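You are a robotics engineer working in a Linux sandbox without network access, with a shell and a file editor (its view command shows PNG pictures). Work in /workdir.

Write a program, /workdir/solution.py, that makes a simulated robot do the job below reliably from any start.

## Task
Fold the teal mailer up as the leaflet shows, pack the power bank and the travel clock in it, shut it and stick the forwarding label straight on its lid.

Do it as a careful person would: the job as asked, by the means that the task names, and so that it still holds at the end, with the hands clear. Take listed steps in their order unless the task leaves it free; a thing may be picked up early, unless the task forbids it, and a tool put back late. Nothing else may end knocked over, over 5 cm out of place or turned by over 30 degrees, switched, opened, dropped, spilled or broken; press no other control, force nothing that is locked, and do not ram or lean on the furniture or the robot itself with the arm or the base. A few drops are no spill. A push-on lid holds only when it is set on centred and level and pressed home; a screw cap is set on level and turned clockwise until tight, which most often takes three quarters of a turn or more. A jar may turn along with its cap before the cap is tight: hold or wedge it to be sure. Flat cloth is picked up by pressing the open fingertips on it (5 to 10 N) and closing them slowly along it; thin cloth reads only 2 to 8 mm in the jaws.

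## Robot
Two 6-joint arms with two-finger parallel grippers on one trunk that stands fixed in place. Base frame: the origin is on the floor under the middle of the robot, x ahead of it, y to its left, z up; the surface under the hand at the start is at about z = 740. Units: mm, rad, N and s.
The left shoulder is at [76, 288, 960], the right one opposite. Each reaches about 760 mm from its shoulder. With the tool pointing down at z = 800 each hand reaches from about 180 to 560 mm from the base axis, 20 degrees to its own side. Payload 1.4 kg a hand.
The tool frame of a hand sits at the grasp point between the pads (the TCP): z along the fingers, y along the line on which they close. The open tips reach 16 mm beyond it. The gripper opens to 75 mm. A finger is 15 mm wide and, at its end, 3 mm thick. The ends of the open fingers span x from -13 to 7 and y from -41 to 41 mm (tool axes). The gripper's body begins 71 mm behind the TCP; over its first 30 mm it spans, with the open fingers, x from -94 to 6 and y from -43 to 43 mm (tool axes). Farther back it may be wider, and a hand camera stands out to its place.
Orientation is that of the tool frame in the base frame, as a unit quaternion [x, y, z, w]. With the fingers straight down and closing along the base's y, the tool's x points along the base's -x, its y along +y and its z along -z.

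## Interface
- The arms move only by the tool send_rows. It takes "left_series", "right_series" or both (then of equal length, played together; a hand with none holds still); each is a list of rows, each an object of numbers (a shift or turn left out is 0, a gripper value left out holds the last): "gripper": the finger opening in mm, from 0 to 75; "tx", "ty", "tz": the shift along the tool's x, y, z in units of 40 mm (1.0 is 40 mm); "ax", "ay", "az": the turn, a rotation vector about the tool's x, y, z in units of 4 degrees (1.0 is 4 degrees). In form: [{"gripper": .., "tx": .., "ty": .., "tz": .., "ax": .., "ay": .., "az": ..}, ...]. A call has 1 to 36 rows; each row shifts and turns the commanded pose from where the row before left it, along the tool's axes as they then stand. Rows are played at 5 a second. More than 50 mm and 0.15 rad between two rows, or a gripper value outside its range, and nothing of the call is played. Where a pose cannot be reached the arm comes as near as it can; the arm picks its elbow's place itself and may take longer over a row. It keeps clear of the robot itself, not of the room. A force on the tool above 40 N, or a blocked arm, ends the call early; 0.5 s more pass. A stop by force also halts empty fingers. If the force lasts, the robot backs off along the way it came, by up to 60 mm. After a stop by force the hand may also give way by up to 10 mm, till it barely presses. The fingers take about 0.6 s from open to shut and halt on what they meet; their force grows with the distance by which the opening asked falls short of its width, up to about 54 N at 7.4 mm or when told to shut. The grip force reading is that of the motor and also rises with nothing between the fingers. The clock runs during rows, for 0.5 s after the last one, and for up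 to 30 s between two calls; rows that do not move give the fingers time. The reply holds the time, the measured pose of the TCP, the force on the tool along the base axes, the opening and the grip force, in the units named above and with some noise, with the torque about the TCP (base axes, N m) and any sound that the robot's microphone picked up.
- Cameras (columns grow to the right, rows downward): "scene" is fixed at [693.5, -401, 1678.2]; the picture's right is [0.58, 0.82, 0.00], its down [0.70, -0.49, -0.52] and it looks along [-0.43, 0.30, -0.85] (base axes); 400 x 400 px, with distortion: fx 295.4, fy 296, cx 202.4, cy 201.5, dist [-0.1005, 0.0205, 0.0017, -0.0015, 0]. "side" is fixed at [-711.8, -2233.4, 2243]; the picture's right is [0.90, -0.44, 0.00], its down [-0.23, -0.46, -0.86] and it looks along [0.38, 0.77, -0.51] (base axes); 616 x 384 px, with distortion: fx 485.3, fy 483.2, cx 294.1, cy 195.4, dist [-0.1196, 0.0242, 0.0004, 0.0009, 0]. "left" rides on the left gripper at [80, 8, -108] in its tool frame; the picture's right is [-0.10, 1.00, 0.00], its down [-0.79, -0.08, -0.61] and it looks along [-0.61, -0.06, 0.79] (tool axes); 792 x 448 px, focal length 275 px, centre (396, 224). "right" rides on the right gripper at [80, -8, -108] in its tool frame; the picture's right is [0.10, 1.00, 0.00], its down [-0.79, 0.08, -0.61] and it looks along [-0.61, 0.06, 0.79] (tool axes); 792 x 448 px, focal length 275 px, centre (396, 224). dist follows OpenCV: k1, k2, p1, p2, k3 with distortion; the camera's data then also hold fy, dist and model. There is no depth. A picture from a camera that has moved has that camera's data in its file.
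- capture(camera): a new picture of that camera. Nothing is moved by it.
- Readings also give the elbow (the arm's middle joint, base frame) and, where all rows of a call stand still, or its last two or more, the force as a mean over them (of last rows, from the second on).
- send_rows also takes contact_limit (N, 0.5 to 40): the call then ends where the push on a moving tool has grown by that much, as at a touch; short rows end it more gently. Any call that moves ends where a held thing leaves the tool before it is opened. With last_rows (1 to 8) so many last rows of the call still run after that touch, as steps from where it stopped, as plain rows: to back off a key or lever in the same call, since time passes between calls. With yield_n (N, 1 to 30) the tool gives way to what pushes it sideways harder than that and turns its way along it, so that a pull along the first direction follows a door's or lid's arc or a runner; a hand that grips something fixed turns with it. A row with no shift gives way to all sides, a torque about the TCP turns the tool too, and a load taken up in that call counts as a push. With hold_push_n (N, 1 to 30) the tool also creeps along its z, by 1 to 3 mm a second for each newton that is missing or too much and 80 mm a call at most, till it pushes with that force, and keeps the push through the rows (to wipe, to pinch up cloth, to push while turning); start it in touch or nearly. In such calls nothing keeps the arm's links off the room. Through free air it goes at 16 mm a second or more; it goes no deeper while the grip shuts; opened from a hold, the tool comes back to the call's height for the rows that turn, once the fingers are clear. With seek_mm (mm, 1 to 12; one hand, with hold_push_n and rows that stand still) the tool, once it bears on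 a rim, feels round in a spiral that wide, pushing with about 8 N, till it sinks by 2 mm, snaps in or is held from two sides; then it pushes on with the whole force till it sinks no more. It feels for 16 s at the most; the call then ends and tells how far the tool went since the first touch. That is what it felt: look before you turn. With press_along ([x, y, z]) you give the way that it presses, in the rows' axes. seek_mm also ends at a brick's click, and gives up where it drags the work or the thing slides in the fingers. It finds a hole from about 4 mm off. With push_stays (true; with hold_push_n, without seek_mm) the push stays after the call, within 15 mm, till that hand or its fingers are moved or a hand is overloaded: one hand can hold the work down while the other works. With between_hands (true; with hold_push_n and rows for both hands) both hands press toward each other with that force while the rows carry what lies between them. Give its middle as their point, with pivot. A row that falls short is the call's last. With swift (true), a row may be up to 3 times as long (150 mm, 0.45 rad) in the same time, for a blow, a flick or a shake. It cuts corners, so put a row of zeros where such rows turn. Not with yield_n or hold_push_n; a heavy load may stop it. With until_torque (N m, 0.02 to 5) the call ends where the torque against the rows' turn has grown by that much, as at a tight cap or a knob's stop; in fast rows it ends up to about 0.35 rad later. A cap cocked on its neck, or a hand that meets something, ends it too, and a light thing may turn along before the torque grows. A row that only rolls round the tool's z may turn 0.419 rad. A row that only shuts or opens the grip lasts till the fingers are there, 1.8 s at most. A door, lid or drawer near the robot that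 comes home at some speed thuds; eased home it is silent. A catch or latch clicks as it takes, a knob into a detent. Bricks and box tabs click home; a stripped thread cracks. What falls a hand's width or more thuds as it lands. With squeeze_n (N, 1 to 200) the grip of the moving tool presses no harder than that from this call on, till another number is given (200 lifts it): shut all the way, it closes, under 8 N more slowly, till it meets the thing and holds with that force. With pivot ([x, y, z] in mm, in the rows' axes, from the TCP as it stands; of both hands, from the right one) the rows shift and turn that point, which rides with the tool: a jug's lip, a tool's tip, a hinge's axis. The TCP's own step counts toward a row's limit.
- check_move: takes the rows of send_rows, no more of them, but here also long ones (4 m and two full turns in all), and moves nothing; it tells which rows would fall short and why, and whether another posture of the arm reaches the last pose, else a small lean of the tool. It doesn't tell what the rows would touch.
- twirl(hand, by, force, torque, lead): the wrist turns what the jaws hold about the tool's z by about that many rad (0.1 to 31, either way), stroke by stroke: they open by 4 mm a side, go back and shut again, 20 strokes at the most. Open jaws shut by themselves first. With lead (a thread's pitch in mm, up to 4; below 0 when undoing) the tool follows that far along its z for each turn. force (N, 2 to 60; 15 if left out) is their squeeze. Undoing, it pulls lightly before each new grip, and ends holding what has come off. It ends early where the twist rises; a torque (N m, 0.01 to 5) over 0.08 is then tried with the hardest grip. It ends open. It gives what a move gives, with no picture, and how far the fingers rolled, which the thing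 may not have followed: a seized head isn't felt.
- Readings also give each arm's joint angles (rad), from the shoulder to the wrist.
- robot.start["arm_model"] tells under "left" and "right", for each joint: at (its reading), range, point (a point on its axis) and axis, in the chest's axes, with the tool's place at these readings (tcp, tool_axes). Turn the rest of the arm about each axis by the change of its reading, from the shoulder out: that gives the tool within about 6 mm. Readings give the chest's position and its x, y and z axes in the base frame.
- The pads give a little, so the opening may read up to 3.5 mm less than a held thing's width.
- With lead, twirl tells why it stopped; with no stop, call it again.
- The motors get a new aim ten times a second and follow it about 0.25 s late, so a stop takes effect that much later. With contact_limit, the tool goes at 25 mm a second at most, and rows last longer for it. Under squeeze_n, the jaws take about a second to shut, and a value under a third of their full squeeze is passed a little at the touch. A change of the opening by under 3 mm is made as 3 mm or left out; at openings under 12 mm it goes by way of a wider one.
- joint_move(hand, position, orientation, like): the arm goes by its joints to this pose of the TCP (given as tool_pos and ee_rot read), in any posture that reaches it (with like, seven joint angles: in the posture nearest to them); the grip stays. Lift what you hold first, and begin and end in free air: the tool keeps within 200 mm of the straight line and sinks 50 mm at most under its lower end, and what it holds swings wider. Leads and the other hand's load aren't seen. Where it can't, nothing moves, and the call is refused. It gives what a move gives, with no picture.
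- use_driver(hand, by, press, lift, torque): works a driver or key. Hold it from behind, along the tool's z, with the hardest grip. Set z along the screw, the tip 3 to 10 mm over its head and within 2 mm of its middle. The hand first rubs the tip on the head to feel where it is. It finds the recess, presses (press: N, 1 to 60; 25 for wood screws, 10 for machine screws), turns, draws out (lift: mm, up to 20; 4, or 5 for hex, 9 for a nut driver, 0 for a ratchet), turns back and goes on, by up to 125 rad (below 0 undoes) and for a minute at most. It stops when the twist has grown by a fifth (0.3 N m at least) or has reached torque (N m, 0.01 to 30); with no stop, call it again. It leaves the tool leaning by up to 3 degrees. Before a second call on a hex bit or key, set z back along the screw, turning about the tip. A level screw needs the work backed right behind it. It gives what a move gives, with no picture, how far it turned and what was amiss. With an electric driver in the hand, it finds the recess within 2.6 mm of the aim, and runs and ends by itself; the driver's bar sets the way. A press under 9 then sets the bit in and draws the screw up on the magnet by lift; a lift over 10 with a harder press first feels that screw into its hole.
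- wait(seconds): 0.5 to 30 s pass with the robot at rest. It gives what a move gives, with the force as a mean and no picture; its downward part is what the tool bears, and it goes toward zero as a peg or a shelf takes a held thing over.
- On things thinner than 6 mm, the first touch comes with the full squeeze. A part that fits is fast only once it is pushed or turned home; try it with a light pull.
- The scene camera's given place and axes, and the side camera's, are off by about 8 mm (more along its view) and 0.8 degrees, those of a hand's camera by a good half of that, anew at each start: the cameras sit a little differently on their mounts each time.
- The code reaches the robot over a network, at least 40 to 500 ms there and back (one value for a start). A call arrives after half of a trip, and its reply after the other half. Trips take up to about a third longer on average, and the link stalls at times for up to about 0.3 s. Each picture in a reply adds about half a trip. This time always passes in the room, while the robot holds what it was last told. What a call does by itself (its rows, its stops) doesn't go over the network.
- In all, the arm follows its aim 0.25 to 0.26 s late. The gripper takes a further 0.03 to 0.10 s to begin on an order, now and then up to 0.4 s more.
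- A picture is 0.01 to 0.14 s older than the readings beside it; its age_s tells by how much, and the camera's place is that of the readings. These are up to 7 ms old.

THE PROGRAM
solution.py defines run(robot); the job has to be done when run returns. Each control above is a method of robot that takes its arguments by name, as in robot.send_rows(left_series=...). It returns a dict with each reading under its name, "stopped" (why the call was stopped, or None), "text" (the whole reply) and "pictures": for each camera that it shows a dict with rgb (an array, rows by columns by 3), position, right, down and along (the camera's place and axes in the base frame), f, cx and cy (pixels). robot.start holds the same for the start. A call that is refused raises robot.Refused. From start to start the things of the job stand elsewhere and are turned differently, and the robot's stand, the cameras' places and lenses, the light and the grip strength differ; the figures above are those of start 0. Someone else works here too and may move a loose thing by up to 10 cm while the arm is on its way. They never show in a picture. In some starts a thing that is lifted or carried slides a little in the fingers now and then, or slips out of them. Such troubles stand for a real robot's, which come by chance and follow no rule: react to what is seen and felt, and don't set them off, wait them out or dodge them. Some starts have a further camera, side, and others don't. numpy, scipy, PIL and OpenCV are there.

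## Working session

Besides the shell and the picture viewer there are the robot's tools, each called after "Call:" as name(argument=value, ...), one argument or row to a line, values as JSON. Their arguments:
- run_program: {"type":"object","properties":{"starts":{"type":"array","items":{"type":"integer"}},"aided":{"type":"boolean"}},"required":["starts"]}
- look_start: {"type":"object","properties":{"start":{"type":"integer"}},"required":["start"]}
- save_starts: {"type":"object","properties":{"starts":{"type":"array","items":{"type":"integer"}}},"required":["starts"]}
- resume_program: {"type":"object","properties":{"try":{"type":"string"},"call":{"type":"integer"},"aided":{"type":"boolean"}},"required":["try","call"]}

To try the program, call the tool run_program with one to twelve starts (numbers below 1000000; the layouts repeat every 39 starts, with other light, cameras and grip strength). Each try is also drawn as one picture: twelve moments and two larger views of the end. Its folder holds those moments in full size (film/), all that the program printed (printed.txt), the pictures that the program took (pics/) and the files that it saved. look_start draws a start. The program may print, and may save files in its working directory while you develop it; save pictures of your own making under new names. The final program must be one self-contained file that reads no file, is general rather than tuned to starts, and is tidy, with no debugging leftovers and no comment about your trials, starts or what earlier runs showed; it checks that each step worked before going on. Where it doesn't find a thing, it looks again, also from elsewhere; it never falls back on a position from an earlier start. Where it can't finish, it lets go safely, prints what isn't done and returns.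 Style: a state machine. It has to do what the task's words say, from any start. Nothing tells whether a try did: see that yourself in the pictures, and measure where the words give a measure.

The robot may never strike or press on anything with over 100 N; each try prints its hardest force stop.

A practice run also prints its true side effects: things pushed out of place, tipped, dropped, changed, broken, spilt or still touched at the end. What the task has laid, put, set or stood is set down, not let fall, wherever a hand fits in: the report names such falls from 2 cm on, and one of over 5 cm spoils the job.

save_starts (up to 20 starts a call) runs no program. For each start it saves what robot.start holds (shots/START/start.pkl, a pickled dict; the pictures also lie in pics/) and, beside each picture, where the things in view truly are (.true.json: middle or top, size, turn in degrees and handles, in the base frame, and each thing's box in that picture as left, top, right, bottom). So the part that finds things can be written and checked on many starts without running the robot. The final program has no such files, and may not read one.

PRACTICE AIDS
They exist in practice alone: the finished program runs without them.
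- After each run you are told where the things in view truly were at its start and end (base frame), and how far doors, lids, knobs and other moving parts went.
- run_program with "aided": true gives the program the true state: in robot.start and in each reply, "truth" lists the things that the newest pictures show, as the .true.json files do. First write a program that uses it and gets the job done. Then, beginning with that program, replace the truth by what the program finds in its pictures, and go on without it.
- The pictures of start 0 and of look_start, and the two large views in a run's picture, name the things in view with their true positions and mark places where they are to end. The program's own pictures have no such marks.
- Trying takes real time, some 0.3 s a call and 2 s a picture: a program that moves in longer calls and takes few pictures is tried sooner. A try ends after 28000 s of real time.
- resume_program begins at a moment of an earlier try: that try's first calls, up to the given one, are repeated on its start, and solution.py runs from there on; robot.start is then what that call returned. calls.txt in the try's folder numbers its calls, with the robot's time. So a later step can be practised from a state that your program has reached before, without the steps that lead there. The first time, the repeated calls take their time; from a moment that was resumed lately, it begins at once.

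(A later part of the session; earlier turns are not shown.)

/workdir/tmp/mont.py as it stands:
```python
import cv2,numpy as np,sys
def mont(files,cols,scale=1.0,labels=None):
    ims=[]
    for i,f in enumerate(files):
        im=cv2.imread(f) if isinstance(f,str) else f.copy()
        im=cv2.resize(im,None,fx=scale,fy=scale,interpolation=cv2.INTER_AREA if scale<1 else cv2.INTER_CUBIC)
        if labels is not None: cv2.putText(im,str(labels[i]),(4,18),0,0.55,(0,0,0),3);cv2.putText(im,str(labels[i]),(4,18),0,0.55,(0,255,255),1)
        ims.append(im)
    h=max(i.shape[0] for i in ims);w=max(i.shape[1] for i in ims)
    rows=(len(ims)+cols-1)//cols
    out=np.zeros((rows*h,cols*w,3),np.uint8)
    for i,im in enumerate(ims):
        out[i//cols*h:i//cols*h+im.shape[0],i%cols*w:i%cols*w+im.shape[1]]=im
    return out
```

View /workdir/tmp/a.png

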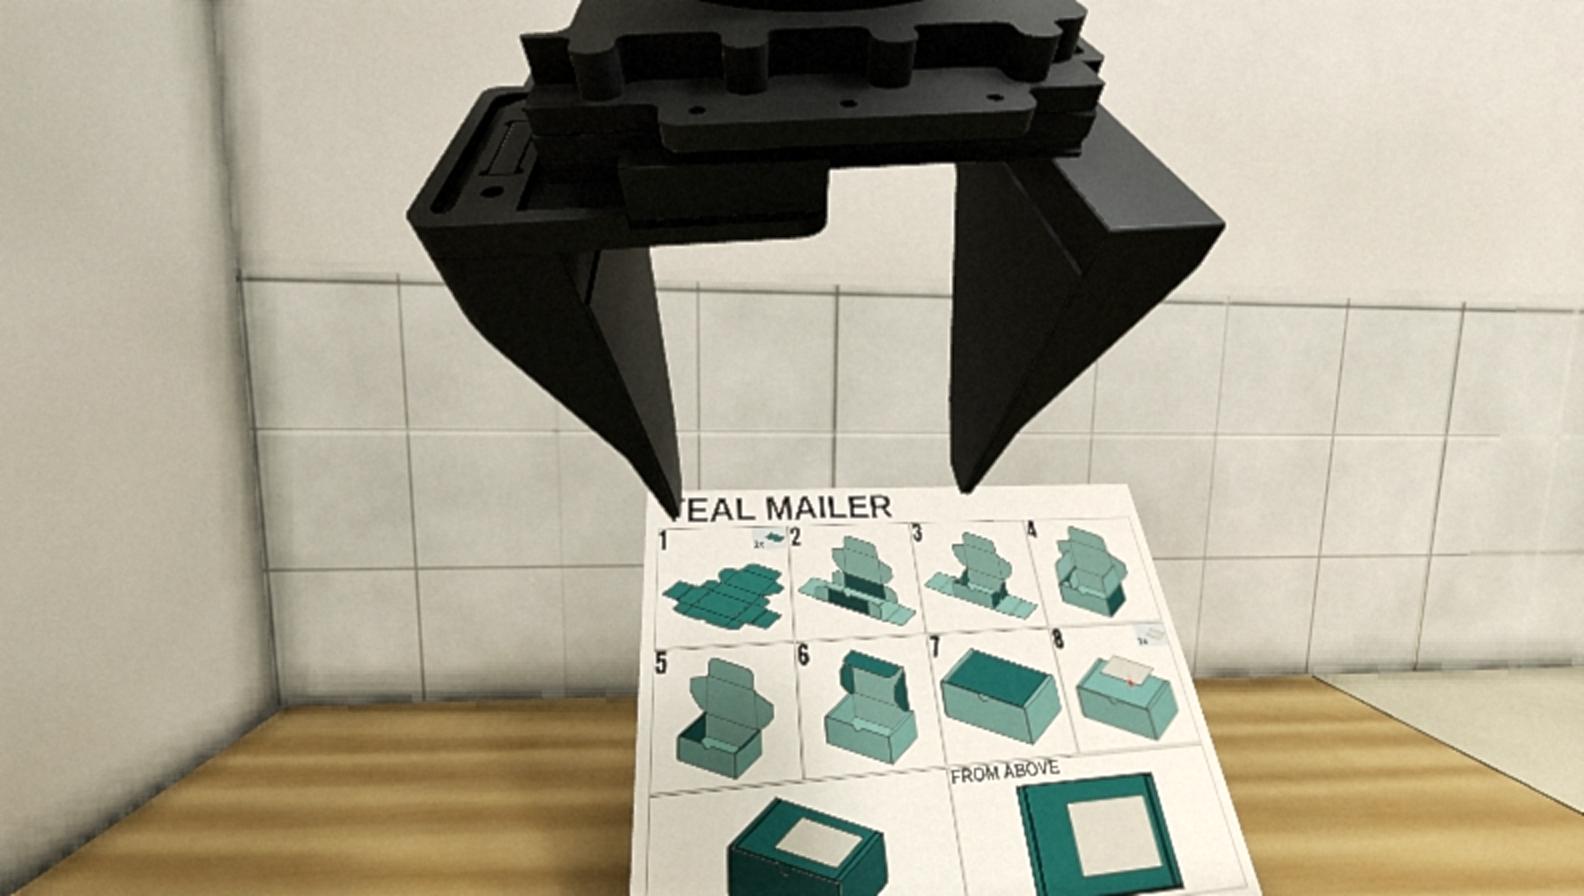

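```bash
cd /workdir; mkdir -p src; cat > tmp/kin.py <<'E'
import numpy as np, pickle
from scipy.spatial.transform import Rotation as Rot
def rotm(axis, a):
    x,y,z=axis; c,s=np.cos(a),np.sin(a); C=1-c
    return np.array([[c+x*x*C,x*y*C-z*s,x*z*C+y*s],[y*x*C+z*s,c+y*y*C,y*z*C-x*s],[z*x*C-y*s,z*y*C+x*s,c+z*z*C]])
class Kin:
    IDX=[0,1,3,4,5,6]
    def __init__(s,m,chest=(0,0,960)):
        I=s.IDX
        s.at=np.array(m['at'])[I]; s.lim=np.array(m['range'])[I]
        s.pt=np.array(m['point'])[I]+chest; ax=np.array(m['axis'])[I]; s.ax=ax/np.linalg.norm(ax,axis=1)[:,None]
        s.tcp=np.array(m['tcp'])+chest; u,_,vt=np.linalg.svd(np.array(m['tool_axes']).T); s.R0=u@vt
    def fk(s,q,full=False):
        R=np.eye(3);t=np.zeros(3);P=[];A=[]
        for i in range(6):
            P.append(R@s.pt[i]+t);A.append(R@s.ax[i])
            r=rotm(s.ax[i],q[i]-s.at[i])
            t=t+R@(s.pt[i]-r@s.pt[i]);R=R@r
        if full: return R@s.tcp+t,R@s.R0,np.array(P),np.array(A)
        return R@s.tcp+t,R@s.R0
    def ik(s,p,Rg,q0=None,it=60):
        q=np.array(s.at if q0 is None else q0,float)
        for _ in range(it):
            x,R,P,A=s.fk(q,True)
            e=np.r_[(p-x),200*Rot.from_matrix(Rg@R.T).as_rotvec()]
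            if np.linalg.norm(e)<0.05: break
            J=np.r_[np.cross(A,x-P).T,200*A.T]
            dq=np.linalg.solve(J.T@J+25*np.eye(6),J.T@e)
            dq*=min(1,0.4/max(1e-9,abs(dq).max()))
            q=np.clip(q+dq,s.lim[:,0],s.lim[:,1])
        return q,np.linalg.norm(e)
d=pickle.load(open('/workdir/shots/0/start.pkl','rb'))
K={h:Kin(d['arm_model'][h]) for h in('left','right')}
DOWN=np.diag([-1.,1,-1])
def Rz(a): return Rot.from_euler('z',a,degrees=True).as_matrix()
def Ry(a): return Rot.from_euler('y',a,degrees=True).as_matrix()
def Rx(a): return Rot.from_euler('x',a,degrees=True).as_matrix()
E
cat > tmp/t1.py <<'E'
from kin import *
np.set_printoptions(precision=1,suppress=True,linewidth=200)
k=K['left']
for h in K:
    x,R,P,A=K[h].fk(np.array([0,0,np.pi/2,np.pi/2,np.pi/2,0]),True);print(x,R,P,A,sep='\n')
for tilt in (0,20,40,60,80):
  for z in (760,850,950):
    print('tilt',tilt,'z',z,[ (y,[x for x in range(100,900,20) if k.ik(np.array([x,y,z]),Ry(-tilt)@DOWN)[1]<1][::1000000]+[x for x in range(100,900,20) if k.ik(np.array([x,y,z]),Ry(-tilt)@DOWN)[1]<1][-1:]) for y in (300,100,0,-100)])
E
cd tmp; python3 t1.py
```

```text
[ 281.   300.  1043.7]
[[-1.  0. -0.]
 [ 0.  1. -0.]
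 [ 0. -0. -1.]]
[[  60.   300.   919.1]
 [  80.   300.   960. ]
 [  80.   300.  1224. ]
 [ 325.   300.  1284. ]
 [ 364.5  300.  1210. ]
 [ 325.   300.  1174.7]]
[[ 0.  0. -1.]
 [ 0.  1.  0.]
 [ 0.  1. -0.]
 [ 0.  1.  0.]
 [ 1. -0. -0.]
 [ 0.  0.  1.]]
[ 281.  -300.  1043.7]
[[-1.  0.  0.]
 [ 0.  1.  0.]
 [-0.  0. -1.]]
[[  60.  -300.   919.1]
 [  80.  -300.   960. ]
 [  80.  -299.9 1224. ]
 [ 325.  -300.  1284. ]
 [ 364.5 -300.1 1210. ]
 [ 325.  -300.  1174.7]]
[[ 0.  0.  1.]
 [ 0.  1.  0.]
 [ 0.  1.  0.]
 [ 0.  1.  0.]
 [-1.  0. -0.]
 [ 0.  0. -1.]]
tilt 0 z 760 [(300, [120, 540]), (100, [100, 500]), (0, [100, 460]), (-100, [100, 360])]
tilt 0 z 850 [(300, [100, 520]), (100, [100, 480]), (0, [100, 420]), (-100, [100, 340])]
tilt 0 z 950 [(300, [100, 460]), (100, [100, 420]), (0, [100, 360]), (-100, [100, 240])]
tilt 20 z 760 [(300, [200, 620]), (100, [100, 580]), (0, [100, 540]), (-100, [100, 440])]
tilt 20 z 850 [(300, [100, 620]), (100, [100, 580]), (0, [100, 520]), (-100, [100, 420])]
tilt 20 z 950 [(300, [100, 580]), (100, [100, 540]), (0, [100, 460]), (-100, [100, 360])]
tilt 40 z 760 [(300, [300, 700]), (100, [100, 680]), (0, [100, 620]), (-100, [100, 540])]
tilt 40 z 850 [(300, [180, 700]), (100, [100, 660]), (0, [100, 600]), (-100, [100, 520])]
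tilt 40 z 950 [(300, [100, 660]), (100, [100, 620]), (0, [100, 560]), (-100, [100, 460])]
tilt 60 z 760 [(300, [380, 780]), (100, [140, 740]), (0, [120, 680]), (-100, [100, 620])]
tilt 60 z 850 [(300, [340, 780]), (100, [140, 740]), (0, [120, 680]), (-100, [100, 600])]
tilt 60 z 950 [(300, [220, 760]), (100, [140, 720]), (0, [120, 660]), (-100, [120, 580])]
tilt 80 z 760 [(300, [560, 800]), (100, [200, 760]), (0, [200, 720]), (-100, [180, 640])]
tilt 80 z 850 [(300, [480, 820]), (100, [200, 780]), (0, [200, 740]), (-100, [180, 660])]
tilt 80 z 950 [(300, [360, 820]), (100, [200, 780]), (0, [200, 740]), (-100, [180, 660])]
```

```bash
cd /workdir; pip list 2>/dev/null | head -40; which gcc g++ cc; cat > src/dev.py <<'E'
import numpy as np, pickle, time, sys
from scipy.spatial.transform import Rotation as Rot
np.set_printoptions(precision=1, suppress=True, linewidth=200)
DOWN = np.diag([-1., 1, -1])
def Rz(a): return Rot.from_euler('z', a, degrees=True).as_matrix()
def Ry(a): return Rot.from_euler('y', a, degrees=True).as_matrix()
def Rx(a): return Rot.from_euler('x', a, degrees=True).as_matrix()
def pose(r, h):
    return np.array(r[h+'_tool_pos']), Rot.from_quat(r[h+'_ee_rot']).as_matrix()

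class Log:
    def __init__(s, robot):
        s.robot = robot; s.start = robot.start; s.Refused = robot.Refused; s.n = 0
        s.f = open('log.pkl', 'wb'); s.dump('start', {}, robot.start)
    def dump(s, name, kw, r):
        r = dict(r); r['pictures'] = {c: {k: v for k, v in p.items() if k != 'rgb'} for c, p in r.get('pictures', {}).items()}
        pickle.dump((s.n, name, kw, r, time.time()), s.f); s.f.flush()
    def __getattr__(s, name):
        def call(**kw):
            s.n += 1
            r = getattr(s.robot, name)(**kw); s.dump(name, kw, r); return r
        return call

def rows_to(p0, R0, p1, R1, step=30, ang=0.1, grip=None, n=None):
    rv = Rot.from_matrix(R0.T @ R1).as_rotvec()
    n = n or int(max(1, np.ceil(np.linalg.norm(p1-p0)/step), np.ceil(np.linalg.norm(rv)/ang)))
    rows = []; R = R0
    for i in range(n):
        d = R.T @ (p1-p0)/n/40; a = np.degrees(rv/n)/4
        row = dict(tx=d[0], ty=d[1], tz=d[2], ax=a[0], ay=a[1], az=a[2])
        if grip is not None: row['gripper'] = grip
        rows.append({k: float(v) for k, v in row.items()})
        R = R @ Rot.from_rotvec(rv/n).as_matrix()
    return rows

class Dev:
    def __init__(s, robot):
        s.robot = Log(robot); s.r = robot.start
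        s.cmd = {h: pose(s.r, h) for h in ('left', 'right')}
    def go(s, h, p, R=None, grip=None, step=30, ang=0.1, quiet=False, **kw):
        p = np.array(p, float); R = s.cmd[h][1] if R is None else R
        rows = rows_to(*s.cmd[h], p, R, step, ang, grip)
        for i in range(0, len(rows), 36):
            s.r = s.robot.send_rows(**{h+'_series': rows[i:i+36]}, **kw)
            if s.r['stopped']: break
        s.cmd[h] = (p, R)
        q, Q = pose(s.r, h)
        if not quiet: print(s.robot.n, h[0], p, 'err', q-p, np.degrees(Rot.from_matrix(Q @ R.T).as_rotvec()), 'F', np.array(s.r[h+'_contact_force']), 'g', s.r[h+'_grip_width'], s.r['stopped'] or '')
        if s.r['stopped'] or 'short' in s.r['text']: s.cmd[h] = (q, Q); print([l for l in s.r['text'].split('\n') if 'short' in l or 'stop' in l])
    def cap(s, c):
        return s.robot.capture(camera=c)
E
cat > exp.py <<'E'
def run(robot):
    d = Dev(robot); t=time.time()
    d.go('left', [600, 100, 900], Ry(-30) @ DOWN); d.cap('left')
    d.go('left', [680, 80, 930], Ry(-55) @ DOWN); d.cap('left')
    d.go('left', [690, 80, 860], Ry(-55) @ DOWN); d.cap('left')
    d.go('left', [560, 80, 900], Ry(-20) @ DOWN)
    for p, a in (([430, 48, 900], 25), ([430, 48, 850], 15), ([400, 48, 830], 0),([400, 200, 830], 0), ([520, 120, 850], -15), ([330, 100, 830], 15), ([360, 48, 960], 10)):
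        d.go('left', p, Ry(a) @ DOWN); d.cap('left')
    d.go('left', [350, 100, 900], DOWN)
    d.go('right', [350, -130, 900], Rz(90) @ Ry(-40) @ DOWN); d.cap('right')
    d.go('left', [350, 60, 880], DOWN, grip=0); d.cap('right'); d.cap('left')
    d.go('left', [350, 60, 880], Rz(-90) @ DOWN, grip=0); d.cap('right')
    d.go('left', [350, 60, 880], Rz(-90) @ DOWN, grip=75); d.cap('right')
    d.go('left', [350, 60, 880], Rz(-45) @ DOWN, grip=40); d.cap('right'); d.cap('left')
    print(time.time()-t, d.r['clock'])
E
cat src/dev.py exp.py > solution.py
```

```text
which: no gcc in (/usr/local/sbin:/usr/local/bin:/usr/sbin:/usr/bin:/sbin:/bin)
which: no g++ in (/usr/local/sbin:/usr/local/bin:/usr/sbin:/usr/bin:/sbin:/bin)
which: no cc in (/usr/local/sbin:/usr/local/bin:/usr/sbin:/usr/bin:/sbin:/bin)
```

Call:
run_program(
  starts=[3],
)

```text
start 3: the program ran to its end; ended at 35 s after 34 calls; force stops 0; side effects: none; picture: runs/005_start3/film.png
truly, at the start (base frame, mm): teal mailer middle [458.0, 48.0, 741.0], turned -90.0 degrees; power bank middle [457.0, -260.0, 748.0], turned -92.0 degrees; teal mailer inside top [462.0, 48.0, 743.0], turned -90.0 degrees; travel clock middle [588.0, -161.0, 749.0], turned -71.0 degrees; forwarding label middle [588.0, 305.0, 815.0], turned -66.0 degrees; teal mailer left front ear middle [371.0, 157.0, 741.0], turned to -0.0 degrees (shut 90.0, open 0.0); teal mailer front wall middle [371.0, 47.0, 741.0], turned to 0.0 degrees (shut 90.0, open 0.0); teal mailer left outer wall middle [457.0, 168.0, 741.0], turned to -0.0 degrees (shut 90.0, open 0.0); teal mailer left wall top middle [457.0, 203.0, 741.0], turned to -0.0 degrees (shut 90.0, open 0.0); teal mailer left inner wall middle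 [457.0, 237.0, 741.0], turned to 0.0 degrees (shut 90.0, open 0.0); teal mailer right front ear middle [373.0, -63.0, 741.0], turned to -0.0 degrees (shut 90.0, open 0.0); teal mailer left back ear middle [544.0, 159.0, 741.0], turned to 0.0 degrees (shut 90.0, open 0.0); teal mailer right outer wall middle [459.0, -72.0, 741.0], turned to -0.0 degrees (shut 90.0, open 0.0); teal mailer back wall middle [546.0, 49.0, 741.0], turned to -0.0 degrees (shut 90.0, open 0.0); teal mailer right wall top middle [460.0, -107.0, 741.0], turned to -0.0 degrees (shut 90.0, open 0.0); teal mailer right back ear middle [546.0, -61.0, 741.0], turned to -0.0 degrees (shut 90.0, open 0.0)
truly, at the end (base frame, mm): teal mailer middle [458.0, 48.0, 741.0], turned -90.0 degrees; power bank middle [457.0, -260.0, 748.0], turned -92.0 degrees; teal mailer inside top [462.0, 48.0, 743.0], turned -90.0 degrees; travel clock middle [588.0, -161.0, 749.0], turned -71.0 degrees; forwarding label middle [588.0, 305.0, 815.0], turned -66.0 degrees; teal mailer front wall middle [371.0, 47.0, 741.0], turned to 0.0 degrees (shut 90.0, open 0.0); teal mailer right front ear middle [373.0, -63.0, 741.0], turned to -0.0 degrees (shut 90.0, open 0.0); teal mailer left front ear middle [371.0, 157.0, 741.0], turned to -0.0 degrees (shut 90.0, open 0.0); teal mailer right inner wall middle [460.0, -141.0, 741.0], turned to 0.0 degrees (shut 90.0, open 0.0); teal mailer right wall top middle [460.0, -107.0, 741.0], turned to -0.0 degrees (shut 90.0, open 0.0); teal mailer right outer wall middle [459.0, -72.0, 741.0], turned to -0.0 degrees (shut 90.0, open 0.0); teal mailer left outer wall middle [457.0, 168.0, 741.0], turned to -0.0 degrees (shut 90.0, open 0.0); teal mailer left wall top middle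 [457.0, 203.0, 741.0], turned to -0.0 degrees (shut 90.0, open 0.0); teal mailer back wall middle [546.0, 49.0, 741.0], turned to -0.0 degrees (shut 90.0, open 0.0); teal mailer right back ear middle [546.0, -61.0, 741.0], turned to -0.0 degrees (shut 90.0, open 0.0); teal mailer left inner wall middle [457.0, 237.0, 741.0], turned to 0.0 degrees (shut 90.0, open 0.0)
truly, parts that move: teal mailer left front ear turns from 90 (shut) to 0 (open) degrees: -0 at the start, -0 to -0 on the way, -0 at the end; teal mailer front wall turns from 90 (shut) to 0 (open) degrees: 0 at the start, 0 to 0 on the way, 0 at the end; teal mailer left outer wall turns from 90 (shut) to 0 (open) degrees: -0 at the start, -0 to -0 on the way, -0 at the end; teal mailer left wall top turns from 90 (shut) to 0 (open) degrees: -0 at the start, -0 to -0 on the way, -0 at the end; teal mailer left inner wall turns from 90 (shut) to 0 (open) degrees: 0 at the start, 0 to 0 on the way, 0 at the end; teal mailer right front ear turns from 90 (shut) to 0 (open) degrees: -0 at the start, -0 to -0 on the way, -0 at the end; teal mailer left back ear turns from 90 (shut) to 0 (open) degrees: 0 at the start, 0 to 0 on the way, 0 at the end; teal mailer right outer wall turns from 90 (shut) to 0 (open) degrees: -0 at the start, -0 to -0 on the way, -0 at the end
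1 l [600. 100. 900.] err [-7.8 -3.6  1.9] [-0.6  1.3 -0.1] F [-4.8  1.2 -0.2] g 75.1 
3 l [680.  80. 930.] err [-3.   2.5 -2.5] [-0.5  1.1 -0. ] F [ 3.8 -1.   0.7] g 75.1 
5 l [690.  80. 860.] err [-3.1  0.3  8.2] [-0.3  0.6 -0. ] F [ 1.  -1.5  1.2] g 75.1 
7 l [560.  80. 900.] err [20.   2.2 -7.4] [ 0.3 -5.3  0.2] F [ 3.8 -1.9  0.5] g 75.1 
["left hand out of reach, approached as far as the arm can: row 7 (row 7: the arm can't take that pose from this posture; short by 15.0 mm and 0.07 rad)"]
8 l [430.  48. 900.] err [141.1  35.7 -11.4] [  0.7 -47.8  -0.3] F [ 2.5 -0.1 -0.7] g 75.1 
["left hand out of reach, approached as far as the arm can: row 1 (row 1: the arm can't take that pose from this posture; short by 12.0 mm and 0.087 rad)"]
10 l [430.  48. 850.] err [137.9  32.9  39.9] [  0.1 -37.3   0.1] F [ 3.  -1.3 -0.3] g 75.1 
["left hand out of reach, approached as far as the arm can: row 1 (row 1: the arm can't take that pose from this posture; short by 12.0 mm and 0.052 rad)"]
12 l [400.  48. 830.] err [-1.3 -0.9  8.6] [-0.8 -1.1 -0.3] F [-4.9  3.6 -0.5] g 75.1 stopped in row 7 (left hand): the arm was blocked; the commanded pose is now the measured one
['stops so far: 1', 'stopped in row 7 (left hand): the arm was blocked; the commanded pose is now the measured one']
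14 l [400. 200. 830.] err [-11.    2.  -12.8] [1.3 3.8 0.3] F [-1.5  0.6 -1.8] g 75.1 
16 l [520. 120. 850.] err [ 2.9 -2.   0.4] [-0.5  0.1 -0.8] F [-6.5  2.9 -0.9] g 75.1 
18 l [330. 100. 830.] err [  2.6   5.1 -12.1] [ 2.3  1.4 -0.9] F [ 4.3 -2.3 -2.8] g 75.1 
20 l [360.  48. 960.] err [ -4.1  11.3 -39.4] [ 0.5  2.2 -0.5] F [-3.1  2.2 -0.2] g 75.1 
['left hand out of reach, approached as far as the arm can: row 4 (row 4: joint 4 at its end (1 is at the shoulder); short by 6.0 mm and 0.0 rad)', 'stops so far: 1']
22 l [350. 100. 900.] err [-11.6  -0.3   1.8] [1.  2.9 0.5] F [ 3.8 -2.7  0.3] g 75.1 
23 r [ 350. -130.  900.] err [-4.2 -4.7  1.2] [-1.4  0.8 -1.2] F [-3.3 -0.3 -0.1] g 75.1 
25 l [350.  60. 880.] err [-9.5  3.   4.5] [ 0.5  1.1 -0.6] F [-4.4  3.4 -0.2] g 0.0 
28 l [350.  60. 880.] err [-3.1  3.4 -3.9] [1.2 1.5 1.9] F [ 4.5 -4.2 -0.1] g 0.0 
30 l [350.  60. 880.] err [-3.   3.  -3.9] [1.2 1.5 1.2] F [ 4.3 -2.   0.5] g 75.1 
32 l [350.  60. 880.] err [-4.6 -1.2  6.1] [-0.3 -0.  -1.7] F [-5.3  3.8 -0.9] g 40.0 
24.845144271850586 35.1
```

```bash
cd /workdir; d=$(ls -d runs/* | tail -1); cat $d/printed.txt; ls $d $d/pics | tr '\n' ' '
```

```text
1 l [600. 100. 900.] err [-7.8 -3.6  1.9] [-0.6  1.3 -0.1] F [-4.8  1.2 -0.2] g 75.1 
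3 l [680.  80. 930.] err [-3.   2.5 -2.5] [-0.5  1.1 -0. ] F [ 3.8 -1.   0.7] g 75.1 
5 l [690.  80. 860.] err [-3.1  0.3  8.2] [-0.3  0.6 -0. ] F [ 1.  -1.5  1.2] g 75.1 
7 l [560.  80. 900.] err [20.   2.2 -7.4] [ 0.3 -5.3  0.2] F [ 3.8 -1.9  0.5] g 75.1 
["left hand out of reach, approached as far as the arm can: row 7 (row 7: the arm can't take that pose from this posture; short by 15.0 mm and 0.07 rad)"]
8 l [430.  48. 900.] err [141.1  35.7 -11.4] [  0.7 -47.8  -0.3] F [ 2.5 -0.1 -0.7] g 75.1 
["left hand out of reach, approached as far as the arm can: row 1 (row 1: the arm can't take that pose from this posture; short by 12.0 mm and 0.087 rad)"]
10 l [430.  48. 850.] err [137.9  32.9  39.9] [  0.1 -37.3   0.1] F [ 3.  -1.3 -0.3] g 75.1 
["left hand out of reach, approached as far as the arm can: row 1 (row 1: the arm can't take that pose from this posture; short by 12.0 mm and 0.052 rad)"]
12 l [400.  48. 830.] err [-1.3 -0.9  8.6] [-0.8 -1.1 -0.3] F [-4.9  3.6 -0.5] g 75.1 stopped in row 7 (left hand): the arm was blocked; the commanded pose is now the measured one
['stops so far: 1', 'stopped in row 7 (left hand): the arm was blocked; the commanded pose is now the measured one']
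14 l [400. 200. 830.] err [-11.    2.  -12.8] [1.3 3.8 0.3] F [-1.5  0.6 -1.8] g 75.1 
16 l [520. 120. 850.] err [ 2.9 -2.   0.4] [-0.5  0.1 -0.8] F [-6.5  2.9 -0.9] g 75.1 
18 l [330. 100. 830.] err [  2.6   5.1 -12.1] [ 2.3  1.4 -0.9] F [ 4.3 -2.3 -2.8] g 75.1 
20 l [360.  48. 960.] err [ -4.1  11.3 -39.4] [ 0.5  2.2 -0.5] F [-3.1  2.2 -0.2] g 75.1 
['left hand out of reach, approached as far as the arm can: row 4 (row 4: joint 4 at its end (1 is at the shoulder); short by 6.0 mm and 0.0 rad)', 'stops so far: 1']
22 l [350. 100. 900.] err [-11.6  -0.3   1.8] [1.  2.9 0.5] F [ 3.8 -2.7  0.3] g 75.1 
23 r [ 350. -130.  900.] err [-4.2 -4.7  1.2] [-1.4  0.8 -1.2] F [-3.3 -0.3 -0.1] g 75.1 
25 l [350.  60. 880.] err [-9.5  3.   4.5] [ 0.5  1.1 -0.6] F [-4.4  3.4 -0.2] g 0.0 
28 l [350.  60. 880.] err [-3.1  3.4 -3.9] [1.2 1.5 1.9] F [ 4.5 -4.2 -0.1] g 0.0 
30 l [350.  60. 880.] err [-3.   3.  -3.9] [1.2 1.5 1.2] F [ 4.3 -2.   0.5] g 75.1 
32 l [350.  60. 880.] err [-4.6 -1.2  6.1] [-0.3 -0.  -1.7] F [-5.3  3.8 -0.9] g 40.0 
24.845144271850586 35.1
runs/005_start3: calls.txt film film.png log.pkl pics printed.txt solution.py  runs/005_start3/pics: 000_left.json 000_left.png 000_right.json 000_right.png 000_scene.json 000_scene.png 000_side.json 000_side.png 002_left.json 002_left.png 004_left.json 004_left.png 007_left.json 007_left.png 010_left.json 010_left.png 012_left.json 012_left.png 015_left.json 015_left.png 017_left.json 017_left.png 019_left.json 019_left.png 022_left.json 022_left.png 024_left.json 024_left.png 028_right.json 028_right.png 030_right.json 030_right.png 031_left.json 031_left.png 034_right.json 034_right.png 036_right.json 036_right.png 038_right.json 038_right.png 039_left.json 039_left.png 
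```

```bash
cd /workdir; python3 -c "
import sys; sys.path.insert(0,'tmp')
from mont import *
d='runs/005_start3/pics/'
ims=[cv2.rotate(cv2.imread(d+f),cv2.ROTATE_180) for f in ('004_left.png','007_left.png')]
cv2.imwrite('tmp/a.png',mont(ims,1,2.0))
ims=[cv2.rotate(cv2.imread(d+f),cv2.ROTATE_180) for f in ('015_left.png','017_left.png','028_right.png','030_right.png','031_left.png','034_right.png','036_right.png','038_right.png')]
cv2.imwrite('tmp/b.png',mont(ims,2,1.0))
"
```

```text
(no output)
```

View /workdir/tmp/a.png

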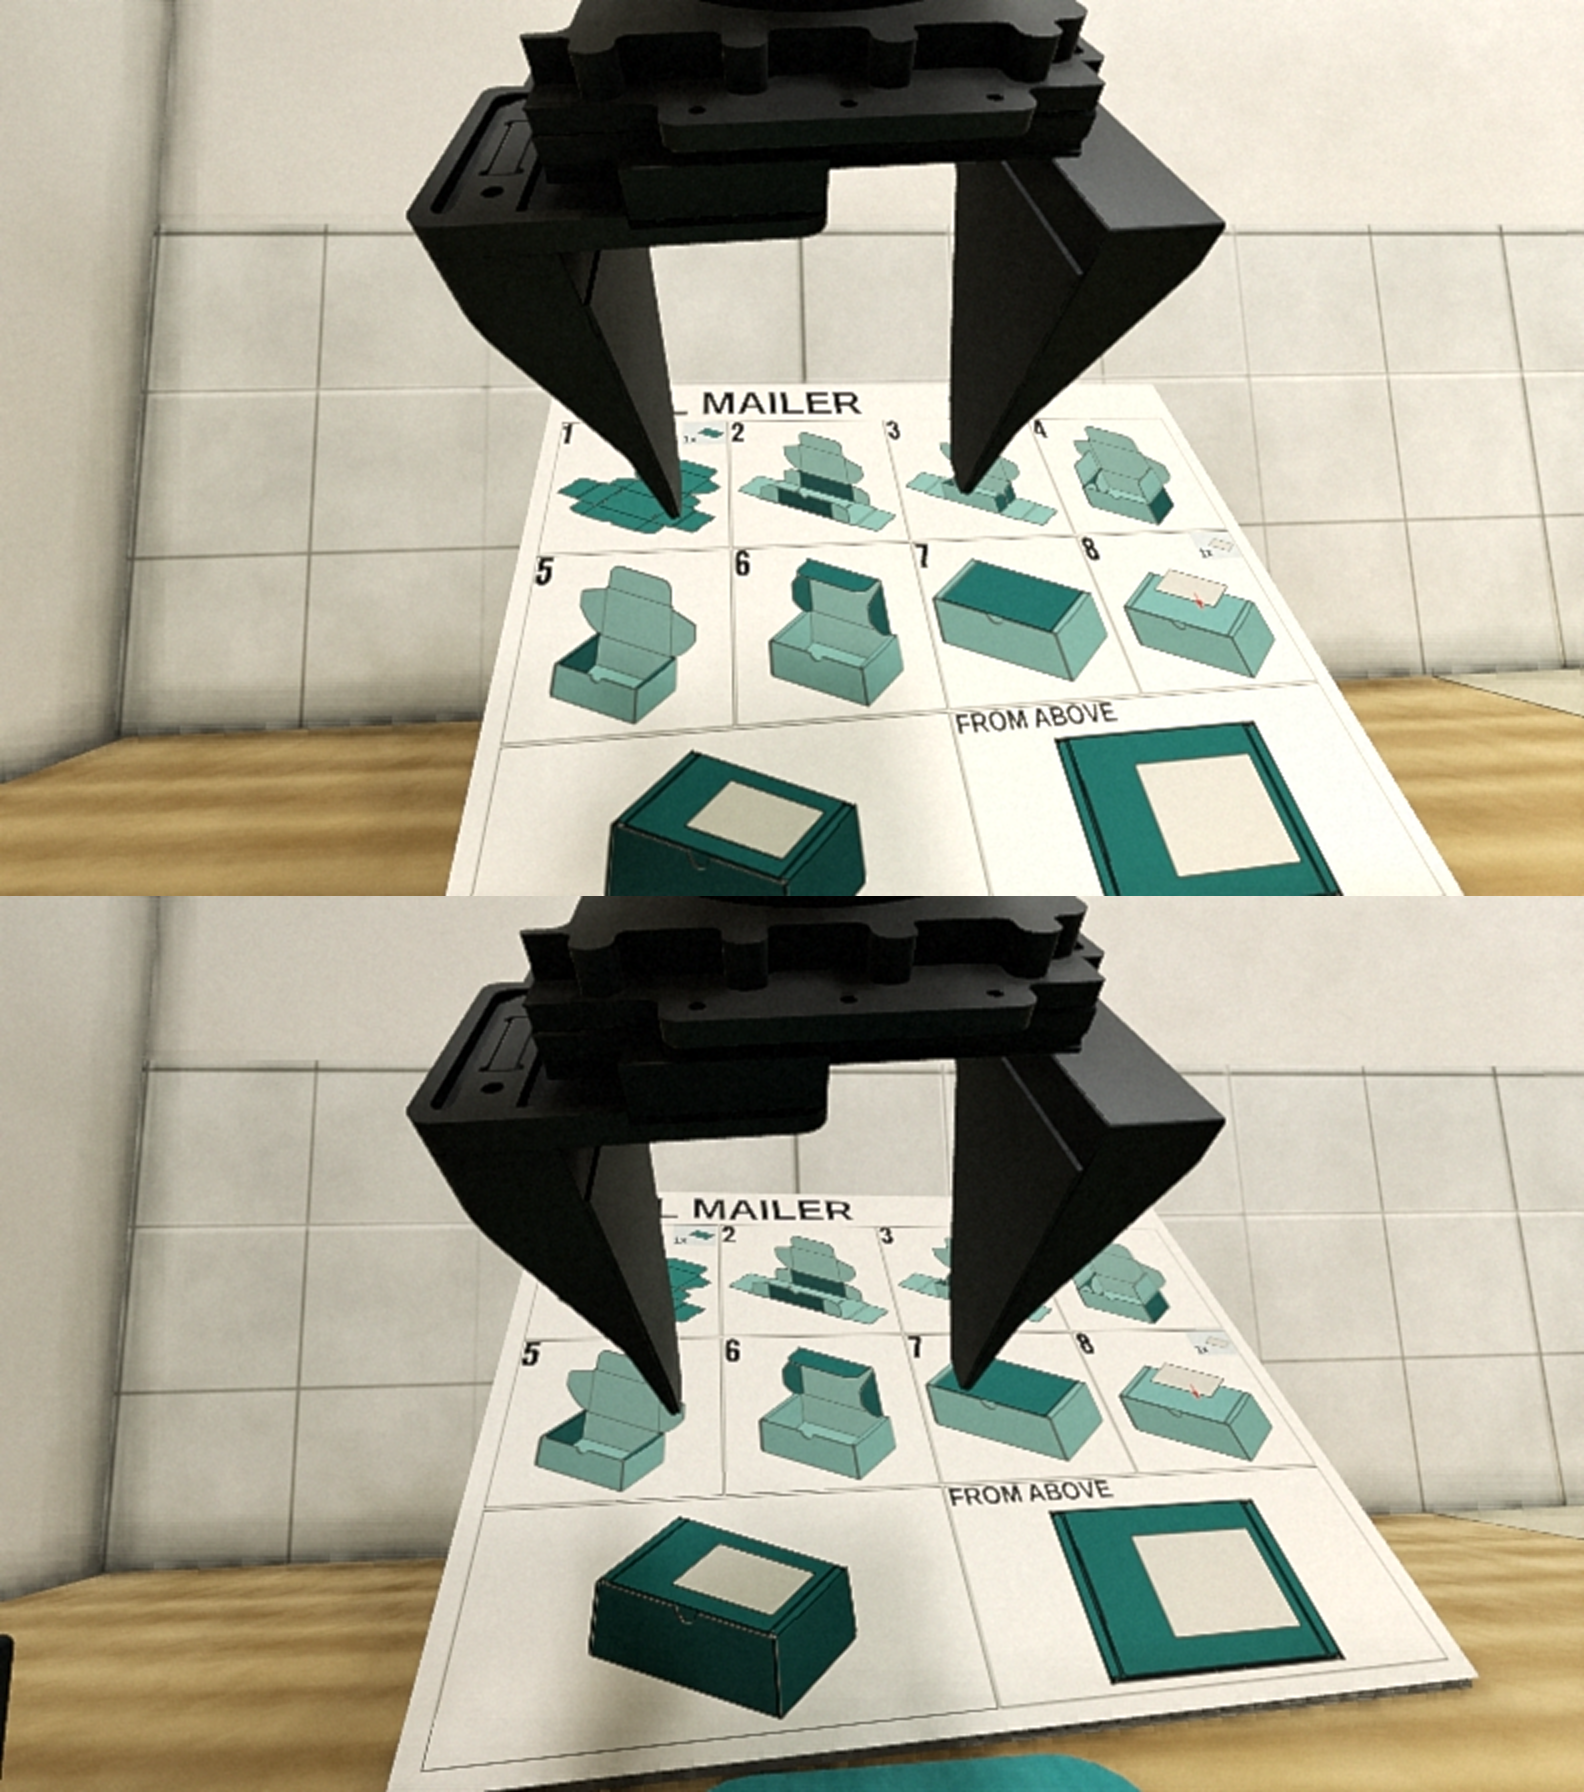

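View /workdir/tmp/b.png

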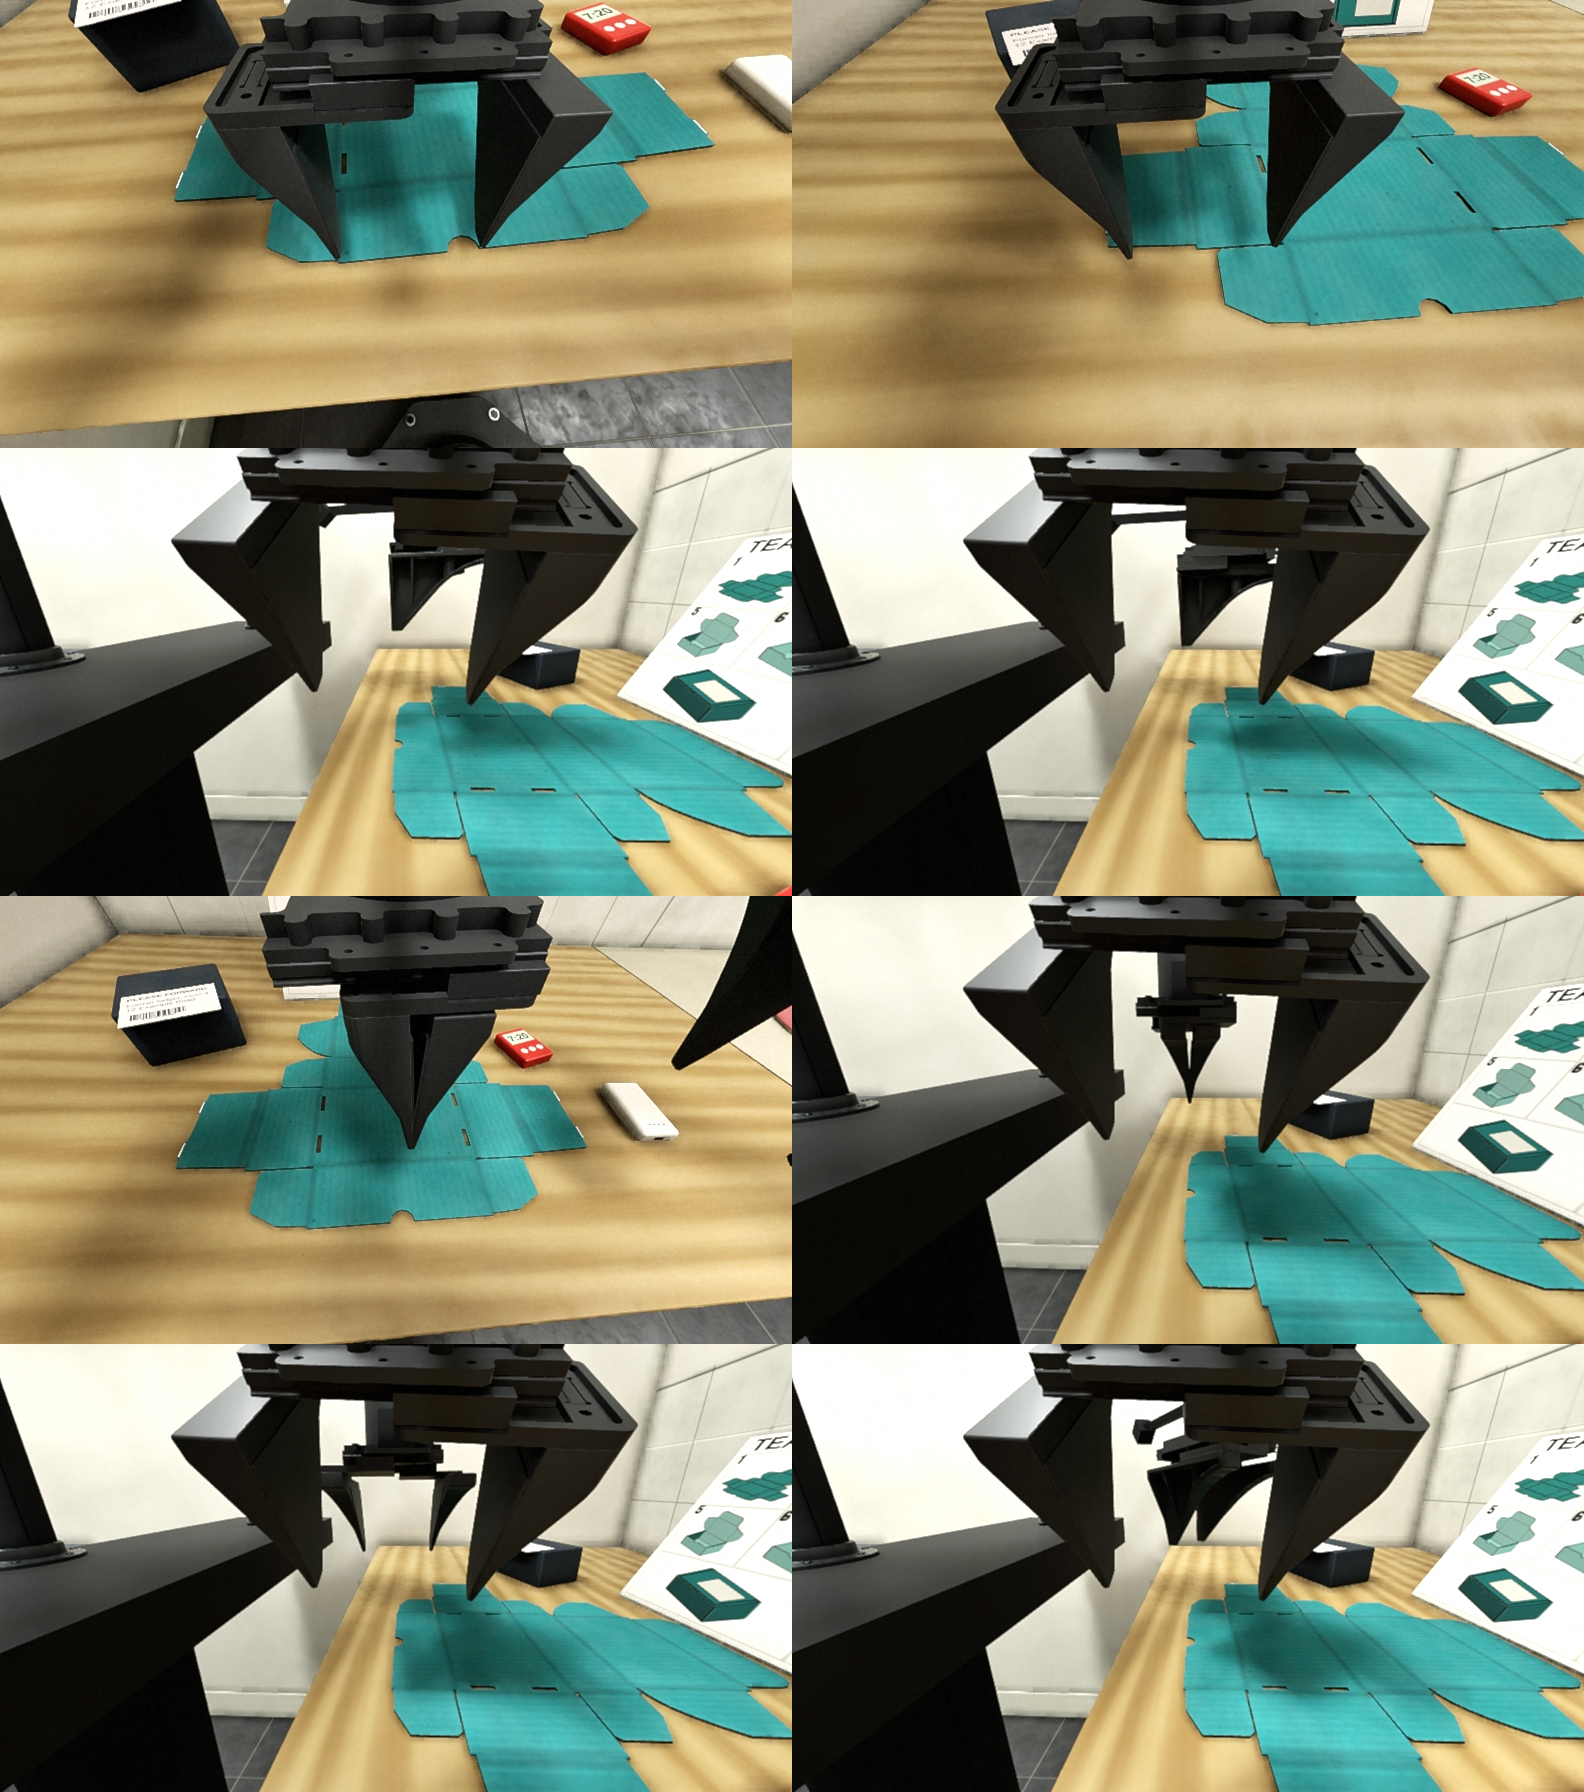

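```bash
cd /workdir; cat > tmp/rect.py <<'E'
import cv2,json,numpy as np
def loadcam(f):
    j=json.load(open(f[:-4]+'.json')); j['rgb']=cv2.imread(f)[:,:,::-1].copy()
    return j
def Hplane(c,o,ex,ey):
    R=np.array([c['right'],c['down'],c['along']]);K=np.array([[c['f'],0,c['cx']],[0,c['f'],c['cy']],[0,0,1]])
    return K@R@np.array([ex,ey,np.array(o)-c['position']]).T
def rect(c,H,s=2.5,x0=-240,x1=240,y0=-140,y1=300):
    A=np.array([[1/s,0,x0],[0,-1/s,y1],[0,0,1]])
    return cv2.warpPerspective(c['rgb'][:,:,::-1],H@A,(int((x1-x0)*s),int((y1-y0)*s)),flags=cv2.INTER_CUBIC|cv2.WARP_INVERSE_MAP)
def grid(im,s=2.5,x0=-240,x1=240,y0=-140,y1=300,step=20):
    for x in range(x0,x1,step):
        for y in range(y0,y1,step):
            cv2.circle(im,(int((x-x0)*s),int((y1-y)*s)),1,(0,0,255),-1)
        cv2.putText(im,str(x),(int((x-x0)*s)-10,12),0,0.35,(255,255,255),1)
    for y in range(y0,y1,step): cv2.putText(im,str(y),(0,int((y1-y)*s)+4),0,0.35,(255,255,255),1)
    return im
E
cd tmp; python3 -c "
from rect import *
c=loadcam('../shots/1/pics/000_left.png');a=np.radians(-96)
H=Hplane(c,[382,100,743],[np.cos(a),np.sin(a),0],[-np.sin(a),np.cos(a),0])
cv2.imwrite('a.png',grid(rect(c,H)))
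"
```

```text
(no output)
```

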